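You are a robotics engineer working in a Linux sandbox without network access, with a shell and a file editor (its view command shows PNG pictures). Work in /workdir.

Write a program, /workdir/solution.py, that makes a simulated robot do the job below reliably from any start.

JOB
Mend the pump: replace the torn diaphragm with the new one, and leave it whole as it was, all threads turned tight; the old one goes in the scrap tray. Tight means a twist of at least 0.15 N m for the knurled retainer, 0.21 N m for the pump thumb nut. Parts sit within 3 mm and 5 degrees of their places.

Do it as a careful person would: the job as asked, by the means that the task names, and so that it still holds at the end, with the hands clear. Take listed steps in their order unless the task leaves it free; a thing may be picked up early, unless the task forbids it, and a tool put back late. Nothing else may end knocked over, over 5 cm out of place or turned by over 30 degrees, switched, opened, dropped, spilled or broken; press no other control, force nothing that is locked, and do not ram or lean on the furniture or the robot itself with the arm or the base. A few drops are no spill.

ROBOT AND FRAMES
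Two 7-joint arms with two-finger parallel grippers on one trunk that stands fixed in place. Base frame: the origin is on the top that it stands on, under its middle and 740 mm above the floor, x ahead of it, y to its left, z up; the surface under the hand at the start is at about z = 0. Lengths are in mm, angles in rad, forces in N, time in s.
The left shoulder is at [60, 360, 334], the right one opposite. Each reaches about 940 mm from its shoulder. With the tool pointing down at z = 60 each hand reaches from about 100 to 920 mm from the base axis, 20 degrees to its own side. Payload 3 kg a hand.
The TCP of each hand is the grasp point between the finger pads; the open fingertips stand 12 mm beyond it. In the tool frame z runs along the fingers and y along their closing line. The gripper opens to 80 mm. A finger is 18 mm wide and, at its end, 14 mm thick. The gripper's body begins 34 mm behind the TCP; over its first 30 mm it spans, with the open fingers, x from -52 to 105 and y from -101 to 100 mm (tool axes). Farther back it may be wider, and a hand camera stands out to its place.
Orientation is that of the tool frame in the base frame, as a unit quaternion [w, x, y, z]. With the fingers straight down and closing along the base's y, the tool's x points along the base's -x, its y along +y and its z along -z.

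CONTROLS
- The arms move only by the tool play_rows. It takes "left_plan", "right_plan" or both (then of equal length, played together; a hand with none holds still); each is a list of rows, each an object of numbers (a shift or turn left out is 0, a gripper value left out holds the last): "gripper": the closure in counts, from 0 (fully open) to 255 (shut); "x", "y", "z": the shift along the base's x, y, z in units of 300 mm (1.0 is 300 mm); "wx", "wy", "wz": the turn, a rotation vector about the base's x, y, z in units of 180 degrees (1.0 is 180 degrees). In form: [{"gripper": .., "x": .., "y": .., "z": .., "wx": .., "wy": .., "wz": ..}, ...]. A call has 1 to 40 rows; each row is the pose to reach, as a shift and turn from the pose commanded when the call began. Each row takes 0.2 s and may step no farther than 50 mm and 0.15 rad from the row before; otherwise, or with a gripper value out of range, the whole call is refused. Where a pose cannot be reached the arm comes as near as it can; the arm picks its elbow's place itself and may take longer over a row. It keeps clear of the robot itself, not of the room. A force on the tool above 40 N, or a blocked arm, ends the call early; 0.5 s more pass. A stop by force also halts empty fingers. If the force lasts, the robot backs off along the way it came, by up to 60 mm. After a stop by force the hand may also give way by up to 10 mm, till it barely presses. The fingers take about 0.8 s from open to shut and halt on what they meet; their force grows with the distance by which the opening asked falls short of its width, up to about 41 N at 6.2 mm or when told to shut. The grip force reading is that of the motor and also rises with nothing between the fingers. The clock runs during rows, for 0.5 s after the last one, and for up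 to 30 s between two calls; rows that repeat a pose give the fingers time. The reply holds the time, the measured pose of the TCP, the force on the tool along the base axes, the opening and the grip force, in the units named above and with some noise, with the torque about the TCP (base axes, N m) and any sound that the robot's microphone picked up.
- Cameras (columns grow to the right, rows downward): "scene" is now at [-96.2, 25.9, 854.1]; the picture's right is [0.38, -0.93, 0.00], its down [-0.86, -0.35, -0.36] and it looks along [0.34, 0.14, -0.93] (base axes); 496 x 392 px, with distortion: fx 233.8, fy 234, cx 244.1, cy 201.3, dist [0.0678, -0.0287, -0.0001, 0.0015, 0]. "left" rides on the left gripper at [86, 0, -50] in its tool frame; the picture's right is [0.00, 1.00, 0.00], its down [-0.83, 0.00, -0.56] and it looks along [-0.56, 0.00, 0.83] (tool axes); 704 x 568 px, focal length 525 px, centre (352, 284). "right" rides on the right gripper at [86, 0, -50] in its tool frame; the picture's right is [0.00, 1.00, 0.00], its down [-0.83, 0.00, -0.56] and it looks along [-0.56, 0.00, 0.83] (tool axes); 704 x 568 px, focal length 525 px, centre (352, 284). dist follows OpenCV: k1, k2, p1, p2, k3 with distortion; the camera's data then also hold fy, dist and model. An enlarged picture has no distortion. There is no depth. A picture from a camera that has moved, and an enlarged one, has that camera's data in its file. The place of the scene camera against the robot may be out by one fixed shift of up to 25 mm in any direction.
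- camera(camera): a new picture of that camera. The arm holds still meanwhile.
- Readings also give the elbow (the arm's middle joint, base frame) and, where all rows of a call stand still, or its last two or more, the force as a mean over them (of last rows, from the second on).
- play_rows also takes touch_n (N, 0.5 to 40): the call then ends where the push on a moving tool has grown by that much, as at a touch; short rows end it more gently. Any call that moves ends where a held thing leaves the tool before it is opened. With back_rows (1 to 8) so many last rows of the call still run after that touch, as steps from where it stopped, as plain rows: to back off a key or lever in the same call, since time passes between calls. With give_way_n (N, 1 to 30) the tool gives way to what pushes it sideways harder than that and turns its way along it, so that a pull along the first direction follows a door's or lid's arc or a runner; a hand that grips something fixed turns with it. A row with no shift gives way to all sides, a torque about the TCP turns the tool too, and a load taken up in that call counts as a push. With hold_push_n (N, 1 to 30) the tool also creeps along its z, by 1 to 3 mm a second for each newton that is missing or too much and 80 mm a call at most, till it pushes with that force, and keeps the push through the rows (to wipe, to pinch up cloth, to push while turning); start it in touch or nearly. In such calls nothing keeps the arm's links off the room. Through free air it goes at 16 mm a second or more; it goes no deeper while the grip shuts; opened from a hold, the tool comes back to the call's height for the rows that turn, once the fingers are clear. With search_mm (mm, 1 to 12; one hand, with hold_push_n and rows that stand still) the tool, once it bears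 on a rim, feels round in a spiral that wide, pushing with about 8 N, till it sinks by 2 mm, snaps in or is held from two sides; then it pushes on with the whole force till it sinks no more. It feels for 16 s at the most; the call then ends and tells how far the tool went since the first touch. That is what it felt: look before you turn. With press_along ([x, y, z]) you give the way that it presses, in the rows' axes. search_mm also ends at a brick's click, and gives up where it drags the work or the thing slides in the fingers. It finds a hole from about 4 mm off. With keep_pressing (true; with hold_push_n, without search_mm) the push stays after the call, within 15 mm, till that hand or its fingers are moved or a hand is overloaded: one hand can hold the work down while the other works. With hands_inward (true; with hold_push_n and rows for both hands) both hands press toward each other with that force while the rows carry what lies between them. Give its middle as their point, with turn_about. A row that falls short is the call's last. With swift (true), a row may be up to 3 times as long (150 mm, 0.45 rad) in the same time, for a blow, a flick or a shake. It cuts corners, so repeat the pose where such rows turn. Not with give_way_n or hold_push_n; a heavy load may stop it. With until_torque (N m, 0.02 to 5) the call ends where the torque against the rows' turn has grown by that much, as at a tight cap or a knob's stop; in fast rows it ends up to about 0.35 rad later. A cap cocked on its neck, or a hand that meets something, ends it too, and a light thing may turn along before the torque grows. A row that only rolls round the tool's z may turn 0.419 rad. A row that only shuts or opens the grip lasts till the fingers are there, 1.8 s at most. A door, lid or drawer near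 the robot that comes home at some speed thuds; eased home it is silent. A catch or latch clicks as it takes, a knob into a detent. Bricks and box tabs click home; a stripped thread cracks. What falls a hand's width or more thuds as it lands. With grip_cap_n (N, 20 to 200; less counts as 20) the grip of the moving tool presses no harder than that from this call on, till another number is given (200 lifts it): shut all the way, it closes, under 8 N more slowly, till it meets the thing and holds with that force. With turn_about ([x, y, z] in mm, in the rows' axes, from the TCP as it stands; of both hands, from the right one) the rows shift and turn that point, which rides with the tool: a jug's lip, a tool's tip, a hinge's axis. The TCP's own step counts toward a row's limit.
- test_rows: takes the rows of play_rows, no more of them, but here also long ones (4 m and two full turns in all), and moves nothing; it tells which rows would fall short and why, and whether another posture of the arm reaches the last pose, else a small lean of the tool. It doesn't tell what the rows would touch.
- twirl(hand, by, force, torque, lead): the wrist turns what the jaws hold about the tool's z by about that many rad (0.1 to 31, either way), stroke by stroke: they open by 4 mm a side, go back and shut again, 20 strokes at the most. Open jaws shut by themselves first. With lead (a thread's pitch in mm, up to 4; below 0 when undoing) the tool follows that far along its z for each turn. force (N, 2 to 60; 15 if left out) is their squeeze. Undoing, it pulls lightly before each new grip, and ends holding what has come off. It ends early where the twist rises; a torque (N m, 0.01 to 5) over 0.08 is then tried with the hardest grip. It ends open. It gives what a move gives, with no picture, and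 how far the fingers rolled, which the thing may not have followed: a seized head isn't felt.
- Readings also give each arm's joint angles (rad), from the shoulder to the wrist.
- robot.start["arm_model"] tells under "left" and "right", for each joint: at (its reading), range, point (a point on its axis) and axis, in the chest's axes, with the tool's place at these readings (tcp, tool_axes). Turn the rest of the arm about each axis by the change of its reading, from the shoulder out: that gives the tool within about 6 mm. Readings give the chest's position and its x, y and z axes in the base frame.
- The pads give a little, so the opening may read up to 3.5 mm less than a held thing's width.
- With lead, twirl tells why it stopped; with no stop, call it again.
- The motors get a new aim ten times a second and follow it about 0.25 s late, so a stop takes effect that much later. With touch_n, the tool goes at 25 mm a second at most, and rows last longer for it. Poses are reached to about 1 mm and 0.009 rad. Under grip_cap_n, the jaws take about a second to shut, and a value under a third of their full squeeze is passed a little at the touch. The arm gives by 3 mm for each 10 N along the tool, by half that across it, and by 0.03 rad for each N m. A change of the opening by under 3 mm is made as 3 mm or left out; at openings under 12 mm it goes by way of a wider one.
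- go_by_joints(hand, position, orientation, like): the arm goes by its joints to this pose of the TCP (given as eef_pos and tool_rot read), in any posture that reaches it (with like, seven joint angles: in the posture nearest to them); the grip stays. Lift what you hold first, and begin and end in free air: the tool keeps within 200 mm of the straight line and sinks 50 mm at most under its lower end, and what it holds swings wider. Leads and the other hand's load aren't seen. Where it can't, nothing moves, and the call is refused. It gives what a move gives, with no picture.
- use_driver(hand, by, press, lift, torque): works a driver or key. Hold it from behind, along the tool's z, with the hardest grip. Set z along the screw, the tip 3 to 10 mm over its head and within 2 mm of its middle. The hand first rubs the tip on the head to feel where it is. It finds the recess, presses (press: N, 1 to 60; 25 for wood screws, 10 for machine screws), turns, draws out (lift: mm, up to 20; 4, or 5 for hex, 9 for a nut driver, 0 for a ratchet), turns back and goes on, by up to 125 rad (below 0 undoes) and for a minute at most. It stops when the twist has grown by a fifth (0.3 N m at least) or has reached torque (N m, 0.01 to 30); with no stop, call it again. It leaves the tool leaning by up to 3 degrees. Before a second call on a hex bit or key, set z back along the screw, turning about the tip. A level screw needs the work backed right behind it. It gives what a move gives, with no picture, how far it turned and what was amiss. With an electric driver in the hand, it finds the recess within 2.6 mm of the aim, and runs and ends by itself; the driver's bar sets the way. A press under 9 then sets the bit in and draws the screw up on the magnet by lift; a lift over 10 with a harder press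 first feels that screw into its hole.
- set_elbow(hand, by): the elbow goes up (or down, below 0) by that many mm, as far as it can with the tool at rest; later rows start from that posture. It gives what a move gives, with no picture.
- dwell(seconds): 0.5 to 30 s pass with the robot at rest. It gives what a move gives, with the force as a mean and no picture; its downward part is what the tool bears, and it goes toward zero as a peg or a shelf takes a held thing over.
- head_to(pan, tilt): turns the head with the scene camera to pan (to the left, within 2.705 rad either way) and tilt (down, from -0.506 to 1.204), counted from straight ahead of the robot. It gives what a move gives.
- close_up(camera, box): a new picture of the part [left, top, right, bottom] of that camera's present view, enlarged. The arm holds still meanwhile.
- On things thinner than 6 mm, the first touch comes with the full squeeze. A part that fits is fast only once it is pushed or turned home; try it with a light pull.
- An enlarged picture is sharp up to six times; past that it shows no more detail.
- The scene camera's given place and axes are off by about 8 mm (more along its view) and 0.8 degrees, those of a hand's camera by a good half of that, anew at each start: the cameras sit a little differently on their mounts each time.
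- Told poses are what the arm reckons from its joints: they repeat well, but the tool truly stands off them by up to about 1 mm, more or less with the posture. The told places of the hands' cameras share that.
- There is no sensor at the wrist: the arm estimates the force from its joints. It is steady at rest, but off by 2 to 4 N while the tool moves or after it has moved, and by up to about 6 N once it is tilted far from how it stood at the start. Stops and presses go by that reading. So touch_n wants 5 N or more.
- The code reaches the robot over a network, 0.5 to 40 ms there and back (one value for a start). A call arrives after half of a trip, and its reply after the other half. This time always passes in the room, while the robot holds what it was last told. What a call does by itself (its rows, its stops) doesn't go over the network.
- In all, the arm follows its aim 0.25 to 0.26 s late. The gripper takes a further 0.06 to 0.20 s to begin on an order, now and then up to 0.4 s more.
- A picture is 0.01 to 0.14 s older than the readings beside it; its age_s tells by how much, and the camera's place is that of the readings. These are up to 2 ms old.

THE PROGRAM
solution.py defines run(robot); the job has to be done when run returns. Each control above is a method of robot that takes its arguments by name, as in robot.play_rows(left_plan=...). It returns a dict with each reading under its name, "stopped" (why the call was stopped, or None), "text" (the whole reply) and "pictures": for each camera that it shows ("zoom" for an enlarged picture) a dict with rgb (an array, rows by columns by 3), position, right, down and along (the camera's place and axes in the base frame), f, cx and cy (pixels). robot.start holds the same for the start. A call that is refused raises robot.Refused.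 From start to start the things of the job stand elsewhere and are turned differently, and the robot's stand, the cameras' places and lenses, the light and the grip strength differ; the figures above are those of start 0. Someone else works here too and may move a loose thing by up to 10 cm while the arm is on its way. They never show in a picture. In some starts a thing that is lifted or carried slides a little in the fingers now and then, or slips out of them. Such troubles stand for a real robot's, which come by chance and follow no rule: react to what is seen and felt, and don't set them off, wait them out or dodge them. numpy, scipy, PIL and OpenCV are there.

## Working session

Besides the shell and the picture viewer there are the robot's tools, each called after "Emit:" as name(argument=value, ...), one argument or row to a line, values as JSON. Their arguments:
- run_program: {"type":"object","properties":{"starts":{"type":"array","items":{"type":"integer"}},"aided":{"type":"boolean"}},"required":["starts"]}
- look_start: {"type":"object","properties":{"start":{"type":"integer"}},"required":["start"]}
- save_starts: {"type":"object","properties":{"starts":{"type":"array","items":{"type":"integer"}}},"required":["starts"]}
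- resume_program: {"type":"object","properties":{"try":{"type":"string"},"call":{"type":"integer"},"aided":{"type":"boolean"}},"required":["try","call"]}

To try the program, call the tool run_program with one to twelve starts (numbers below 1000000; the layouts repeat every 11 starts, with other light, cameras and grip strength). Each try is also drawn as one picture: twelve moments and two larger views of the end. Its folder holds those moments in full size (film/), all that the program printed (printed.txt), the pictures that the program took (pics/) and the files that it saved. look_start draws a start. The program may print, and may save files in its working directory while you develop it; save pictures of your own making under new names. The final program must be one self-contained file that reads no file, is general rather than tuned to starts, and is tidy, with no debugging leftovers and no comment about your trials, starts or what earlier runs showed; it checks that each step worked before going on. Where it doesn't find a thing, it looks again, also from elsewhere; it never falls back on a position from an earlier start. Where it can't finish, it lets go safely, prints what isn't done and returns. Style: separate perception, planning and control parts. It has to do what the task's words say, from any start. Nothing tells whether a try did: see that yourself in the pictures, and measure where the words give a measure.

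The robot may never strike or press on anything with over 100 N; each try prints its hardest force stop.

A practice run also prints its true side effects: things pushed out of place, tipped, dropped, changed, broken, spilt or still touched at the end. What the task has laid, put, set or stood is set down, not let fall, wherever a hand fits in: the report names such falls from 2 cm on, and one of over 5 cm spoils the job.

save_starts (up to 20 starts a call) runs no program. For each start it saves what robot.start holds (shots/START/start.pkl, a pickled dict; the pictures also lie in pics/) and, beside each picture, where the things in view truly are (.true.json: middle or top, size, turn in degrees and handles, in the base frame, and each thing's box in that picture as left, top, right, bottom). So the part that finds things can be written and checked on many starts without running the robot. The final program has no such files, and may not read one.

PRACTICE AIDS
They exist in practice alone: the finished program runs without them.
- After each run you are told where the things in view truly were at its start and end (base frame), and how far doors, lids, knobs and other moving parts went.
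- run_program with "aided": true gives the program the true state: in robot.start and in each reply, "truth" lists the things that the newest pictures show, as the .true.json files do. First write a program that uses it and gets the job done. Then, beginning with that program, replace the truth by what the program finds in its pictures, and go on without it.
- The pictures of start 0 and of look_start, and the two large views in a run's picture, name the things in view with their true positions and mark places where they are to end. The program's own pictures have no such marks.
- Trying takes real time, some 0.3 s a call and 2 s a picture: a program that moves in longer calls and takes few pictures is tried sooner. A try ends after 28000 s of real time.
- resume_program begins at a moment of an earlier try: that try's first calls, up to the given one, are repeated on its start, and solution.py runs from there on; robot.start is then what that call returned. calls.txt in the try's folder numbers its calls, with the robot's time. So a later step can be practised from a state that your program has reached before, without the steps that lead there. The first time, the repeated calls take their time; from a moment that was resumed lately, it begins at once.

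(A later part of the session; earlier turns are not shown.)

View /tmp/a.png

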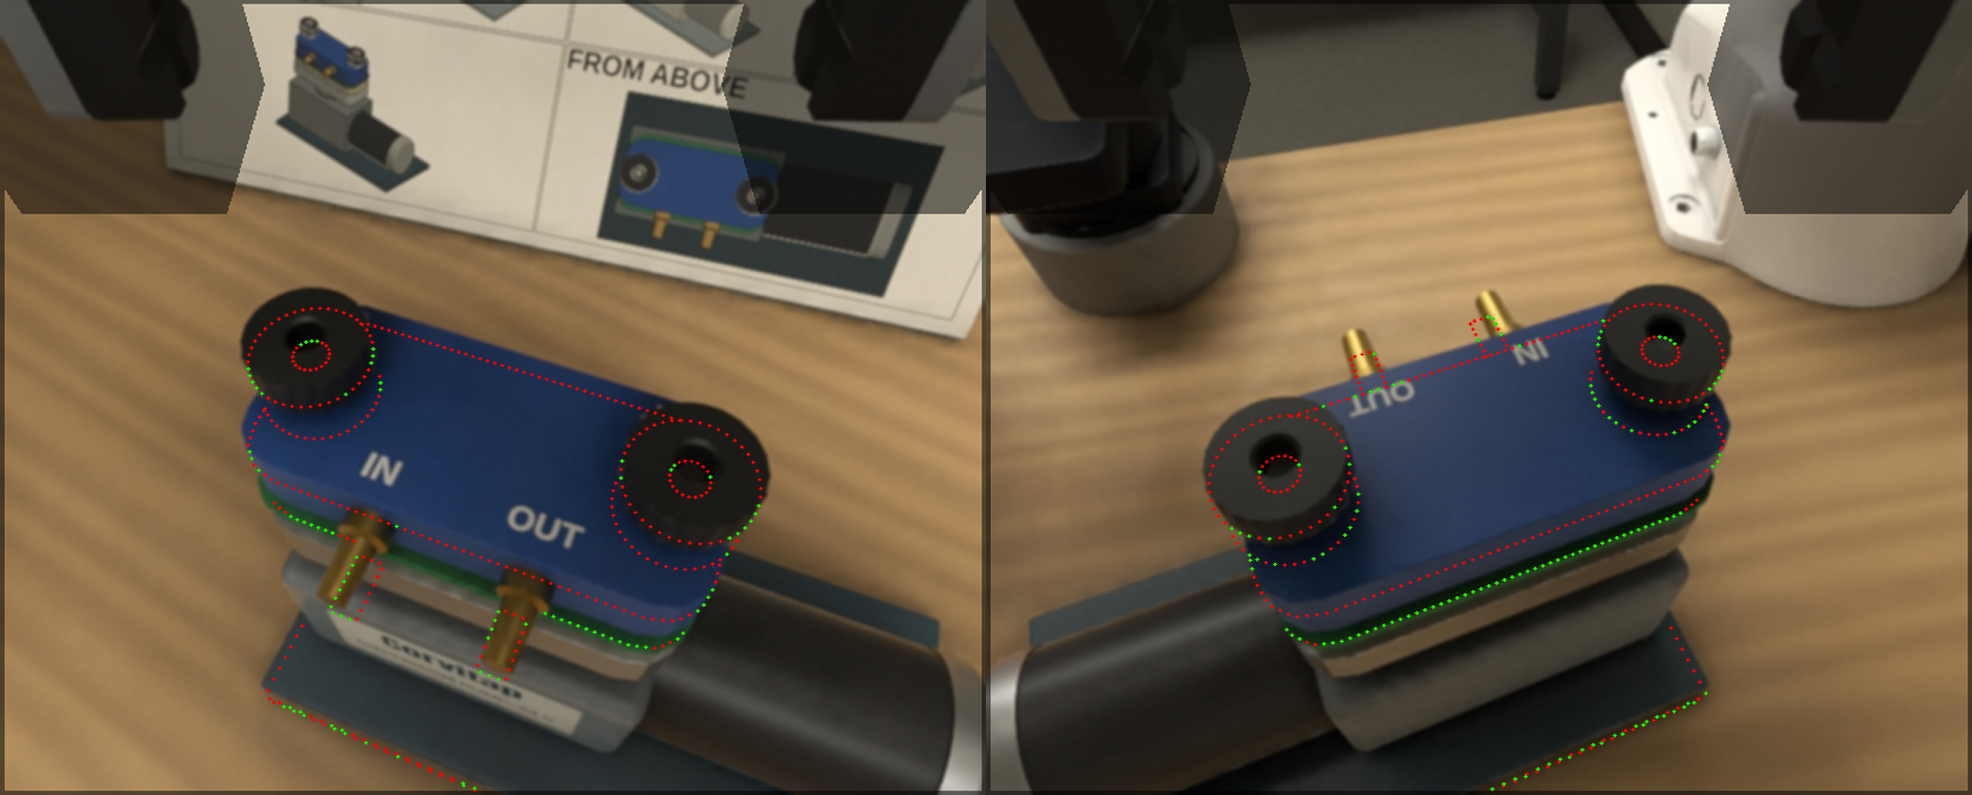

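```bash
cd /workdir && ls -la src dev && cat src/a_geom.py src/b_parts.py
```

```text
dev:
total 60
drwxr-xr-x 2 agent agent 4096 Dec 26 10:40 .
drwxr-xr-x 8 agent agent 4096 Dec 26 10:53 ..
-rw-r--r-- 1 agent agent 2940 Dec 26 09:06 base.py
-rw-r--r-- 1 agent agent 5807 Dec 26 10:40 dims.py
-rw-r--r-- 1 agent agent 4221 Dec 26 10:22 e19.py
-rw-r--r-- 1 agent agent 4496 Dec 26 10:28 e22.py
-rw-r--r-- 1 agent agent 1966 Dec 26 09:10 exp.py
-rw-r--r-- 1 agent agent 1393 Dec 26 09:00 kin.py
-rw-r--r-- 1 agent agent 1569 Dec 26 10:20 model21.py
-rw-r--r-- 1 agent agent  278 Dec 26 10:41 mount8.pkl
-rw-r--r-- 1 agent agent 2389 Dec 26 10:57 off.py
-rw-r--r-- 1 agent agent  474 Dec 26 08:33 tile.py

src:
total 40
drwxr-xr-x 2 agent agent  4096 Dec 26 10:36 .
drwxr-xr-x 8 agent agent  4096 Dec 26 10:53 ..
-rw-r--r-- 1 agent agent  3091 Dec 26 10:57 a_geom.py
-rw-r--r-- 1 agent agent  8438 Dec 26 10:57 b_parts.py
-rw-r--r-- 1 agent agent 16138 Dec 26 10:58 c_percept.py
"""Replace the diaphragm of the pump and put the pump together again.

Lengths are in mm, angles in rad.  A pose is a 4 x 4 matrix, in the base frame unless said
otherwise.  The file runs from geometry and the parts' shapes through perception, planning and
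control to the job itself.
"""
import copy
from dataclasses import dataclass

import cv2
import numpy as np
from scipy.spatial.transform import Rotation


class Trouble(Exception):
    """A step did not work."""


class Dropped(Trouble):
    """The held part left the fingers."""


# --------------------------------------------------------------------------------------------
# Geometry
# --------------------------------------------------------------------------------------------

def frame(position=(0, 0, 0), rotation=(0, 0, 0)):
    """The pose with this position and this rotation vector."""
    pose = np.eye(4)
    pose[:3, :3] = cv2.Rodrigues(np.array(rotation, float))[0]
    pose[:3, 3] = position
    return pose


def level(xy, z=0.0, yaw=0.0):
    """The pose of a thing that stands level."""
    return frame((xy[0], xy[1], z), (0, 0, yaw))


def shifted(pose, shift):
    return frame(shift) @ pose


def raised(pose, by):
    return shifted(pose, (0, 0, by))


def at_height(pose, z):
    return raised(pose, z - pose[2, 3])


def carry(pose, points):
    """Points given in a pose's own frame, in the frame that holds the pose."""
    return np.asarray(points, float) @ pose[:3, :3].T + pose[:3, 3]


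def inverse(pose):
    return np.linalg.inv(pose)


def turn_between(start, end):
    """The rotation vector that takes one pose's axes to the other's."""
    return Rotation.from_matrix(end[:3, :3] @ start[:3, :3].T).as_rotvec()


def place_of(pose):
    return pose[:2, 3].copy()


def yaw_of(pose):
    return float(np.arctan2(pose[1, 0], pose[0, 0]))


def tilt_of(pose):
    return float(np.arccos(min(1.0, abs(pose[2, 2]))))


def heading(yaw):
    return np.array([np.cos(yaw), np.sin(yaw)])


def bearing(vector):
    return float(np.arctan2(vector[1], vector[0]))


def distance(a, b):
    return float(np.linalg.norm(np.subtract(a, b)))


def wrapped(angle, around=0.0, period=2 * np.pi):
    """The equal angle that lies nearest to `around`."""
    return (angle - around + period / 2) % period - period / 2 + around


def lifted(outline, z):
    return np.c_[outline, np.full(len(outline), float(z))]


def box(x0, x1, y0, y1):
    return np.array([(x0, y0), (x1, y0), (x1, y1), (x0, y1)], float)


def circle(radius, x=0.0, y=0.0, corners=48):
    angles = np.linspace(0, 2 * np.pi, corners, endpoint=False)
    return np.c_[x + radius * np.cos(angles), y + radius * np.sin(angles)]


def rounded(length, width, radius, facets=3):
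    """A rectangle whose corners are rounded in a few facets."""
    signs = ((1, 1), (-1, 1), (-1, -1), (1, -1))
    return np.array([np.multiply(sign, (length / 2 - radius, width / 2 - radius))
                     + radius * heading((quarter + facet / facets) * np.pi / 2)
                     for quarter, sign in enumerate(signs) for facet in range(facets + 1)])


# --------------------------------------------------------------------------------------------
# The things of the job, each with its origin in the middle of its underside
# --------------------------------------------------------------------------------------------

@dataclass
class Solid:
    """An upright convex prism; without `edges` it only hides what lies behind it."""
    outline: np.ndarray
    foot: float
    top: float
    edges: bool = True

    def faces(self):
        sides = np.roll(self.outline, -1, 0) - self.outline
        normals = np.c_[sides[:, 1], -sides[:, 0], np.zeros(len(sides))]
        normals /= np.linalg.norm(normals, axis=1)[:, None]
        limits = np.r_[(normals[:, :2] * self.outline).sum(1), self.top, -self.foot]
        return np.vstack([normals, (0, 0, 1), (0, 0, -1)]), limits

    def corners(self):
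        return np.vstack([lifted(self.outline, z) for z in (self.foot, self.top)])

    def gaps(self, points):
        """How far the points lie outside, at the least."""
        normals, limits = self.faces()
        return (points @ normals.T - limits).max(-1)

    def hides(self, points, eye):
        """Which points cannot be seen from the eye because this solid is in between."""
        normals, limits = self.faces()
        room = limits - 0.15 - points @ normals.T
        speed = (eye - points) @ normals.T
        when = room / np.where(np.abs(speed) < 1e-9, 1e-9, speed)
        enters = np.where(speed < 0, when, 0).max(1)
        leaves = np.where(speed >= 0, when, 1).min(1)
        return enters < leaves


class Shape:
    """Solids, and flat outlines on them, sampled as points along their edges.

    The top of the first solid is the face by whose outline and colour the shape is known.
    """

    def __init__(self, solids, marks=()):
        self.solids, self.marks = list(solids), list(marks)
        lines = [(solid.outline, z) for solid in self.solids if solid.edges
                 for z in (solid.top, solid.foot)] + self.marks
        samples = [self._sample(outline, z) for outline, z in lines]
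        self.points, self.tangents = (np.vstack(part) for part in zip(*samples))
        self.top = self.solids[0].top
        rim = samples[0][0]
        self.face = (0.8 * rim + 0.2 * rim.mean(0))[::max(1, len(rim) // 24)]

    @staticmethod
    def _sample(outline, z, spacing=2.0):
        sides = np.roll(outline, -1, 0) - outline
        lengths = np.linalg.norm(sides, axis=1)
        count = int(np.clip(lengths.sum() / spacing, 20, 160))
        along = (np.arange(count) + 0.5) * lengths.sum() / count
        side = np.searchsorted(np.cumsum(lengths), along)
        tangents = sides[side] / lengths[side, None]
        points = outline[side] + tangents * (along - (np.cumsum(lengths) - lengths)[side])[:, None]
        return lifted(points, z), lifted(tangents, 0.0)

    @staticmethod
    def joined(members):
        """One shape from several, each given with its shift and whether its edges count."""
        solids = [Solid(s.outline + shift[:2], s.foot + shift[2], s.top + shift[2], s.edges and edges)
                  for shape, shift, edges in members for s in shape.solids]
        marks = [(outline + shift[:2], z + shift[2])
                 for shape, shift, edges in members if edges for outline, z in shape.marks]
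        return Shape(solids, marks)

    def shown(self, points, eye):
        return ~np.any([solid.hides(points, eye) for solid in self.solids], axis=0)

    def gaps(self, points):
        return np.min([solid.gaps(points) for solid in self.solids], axis=0)


# Colours as ranges of log(red / green) and log(green / blue), counted from those of the table.
TABLE = ((-0.10, -0.16), (0.10, 0.16))
GREY = ((-0.40, -0.55), (-0.09, -0.12))
BEIGE = ((-0.30, -0.32), (-0.07, 0.00))
BROWN = ((-0.17, -0.30), (0.20, 0.15))
BLUE = ((-3.0, -3.0), (-0.20, -0.46))
GREEN = ((-3.0, -0.20), (-0.40, 3.0))
RED = ((0.25, -3.0), (3.0, 0.10))

STUD_X, STUD_TOP, SCREW_TOP = 44.0, 142.0, 90.0
FINGERTIP = 12.0


@dataclass(eq=False)
class Thing:
    """`period` is the turn after which it looks the same: 0 if it is round."""
    name: str
    shape: Shape
    colour: tuple
    period: float
    pose: np.ndarray = None


@dataclass
class Thread:
    """`sweep` is the turn that the hand has room for, `torque` what counts as tight (N m)."""
    pitch: float
    turns: float
    sweep: float
    torque: float


@dataclass(eq=False)
class Part(Thing):
    """A part of the pump.

    `seat` is its pose on the pump, turned as the hand has to hold it; `pin` is the height of
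    the stud or screw that it goes over; `grip` is the TCP's height over its underside, and
    `lowest` the least height of the TCP at which the hand clears the pump.
    """
    width: float = 0.0
    grip: float = 0.0
    seat: np.ndarray = None
    pin: float = STUD_TOP
    lowest: float = 99.0
    thread: Thread = None
    spot: np.ndarray = None


def plate(width, height, marks=()):
    holes = [circle(4.5, x) for x in (-STUD_X, STUD_X)]
    return Shape([Solid(rounded(112, width, 12), 0, height)],
                 [(outline, height) for outline in holes + list(marks)])


def ring(radius, bore, foot, top):
    return Shape([Solid(circle(radius), foot, top)], [(circle(bore), top)])


def make_nut(x):
    return Part("thumb nut", ring(14.2, 4.2, 3.5, 17), GREY, 0, width=28, grip=15,
                seat=level((x, 0), 131, 1.5), thread=Thread(1.25, 6.4, 3.0, 0.21))


def make_plates():
    """The plates from the top one down."""
    head = plate(50, 20)
    barbs = [box(x - 3.3, x + 3.3, -45, -31) for x in (-17.5, 17.5)]
    head = Shape(head.solids + [Solid(box(-23, 23, -45, -25), 5, 9.5, False)],
                 head.marks + [(barb, 10) for barb in barbs])
    gasket = plate(56, 4, [circle(12, x) for x in (-17, 17)])
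    valve = plate(48, 9, [circle(8, x) for x in (-17, 17)])
    chamber = plate(56, 16, [circle(19)])
    return [Part("pump head", head, BLUE, 2 * np.pi, width=50, grip=14, seat=level((0, 0), 111)),
            Part("head gasket", gasket, GREEN, np.pi, width=55, grip=5, seat=level((0, 0), 107)),
            Part("valve plate", valve, BEIGE, np.pi, width=48, grip=13.3, seat=level((0, 0), 98)),
            Part("chamber plate", chamber, GREY, np.pi, width=56, grip=17, seat=level((0, 0), 82))]


def make_retainer():
    return Part("retainer", ring(13.15, 3.2, 0, 13), GREY, 0, width=26, grip=13,
                seat=level((0, 0), 82, 0.75), pin=SCREW_TOP, thread=Thread(0.8, 6.2, 1.5, 0.15))


def make_diaphragm(name, colour):
    return Part(name, ring(26, 3.6, 0, 4), colour, 0, width=50.5, grip=7,
                seat=level((0, 0), 78, 0.62), pin=SCREW_TOP, lowest=85)


def make_tray():
    return Thing("scrap tray", Shape([Solid(rounded(130, 130, 10), 0, 35)]), RED, np.pi / 2)


class Pump(Thing):
    """The pump's body with the parts that are on it; x points from the stack to the motor."""
    BASE = box(-65, 155, -55, 55)
    TAIL = np.array([-65.0, 0.0, 0.0])
    MOTOR_GRIP, MOTOR_WIDTH = level((125, 0), 38), 54.6
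    BODY = Shape([Solid(BASE, 0, 6),
                  Solid(box(-58, 58, -32, 32), 6, 66, False),
                  Solid(box(58, 146, -27, 27), 12, 65, False),
                  Solid(circle(22), 66, 78),
                  Solid(circle(2.5, corners=12), 78, SCREW_TOP, False)]
                 + [Solid(circle(4, x, corners=12), 66, STUD_TOP - 1, False)
                    for x in (-STUD_X, STUD_X)],
                 [(circle(3.15, x), STUD_TOP) for x in (-STUD_X, STUD_X)])

    def __init__(self, parts):
        super().__init__("pump", self.BODY, GREY, 2 * np.pi)
        self.parts = list(parts)
        self._rebuild()

    def add(self, part):
        self.parts.append(part)
        self._rebuild()

    def remove(self, part):
        self.parts.remove(part)
        self._rebuild()

    def seat_of(self, part):
        return self.pose @ part.seat

    def _rebuild(self):
        plates = sorted((p for p in self.parts if p.period), key=lambda p: -p.seat[2, 3])
        rings = [part for part in self.parts if not part.period]
        self.colour = plates[0].colour if plates else (BLUE[0], GREY[1])
        members = [(part.shape, part.seat[:3, 3], part is plates[0]) for part in plates]
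        members.append((self.BODY, np.zeros(3), True))
        members += [(part.shape, part.seat[:3, 3], True) for part in rings]
        self.shape = Shape.joined(members)
```

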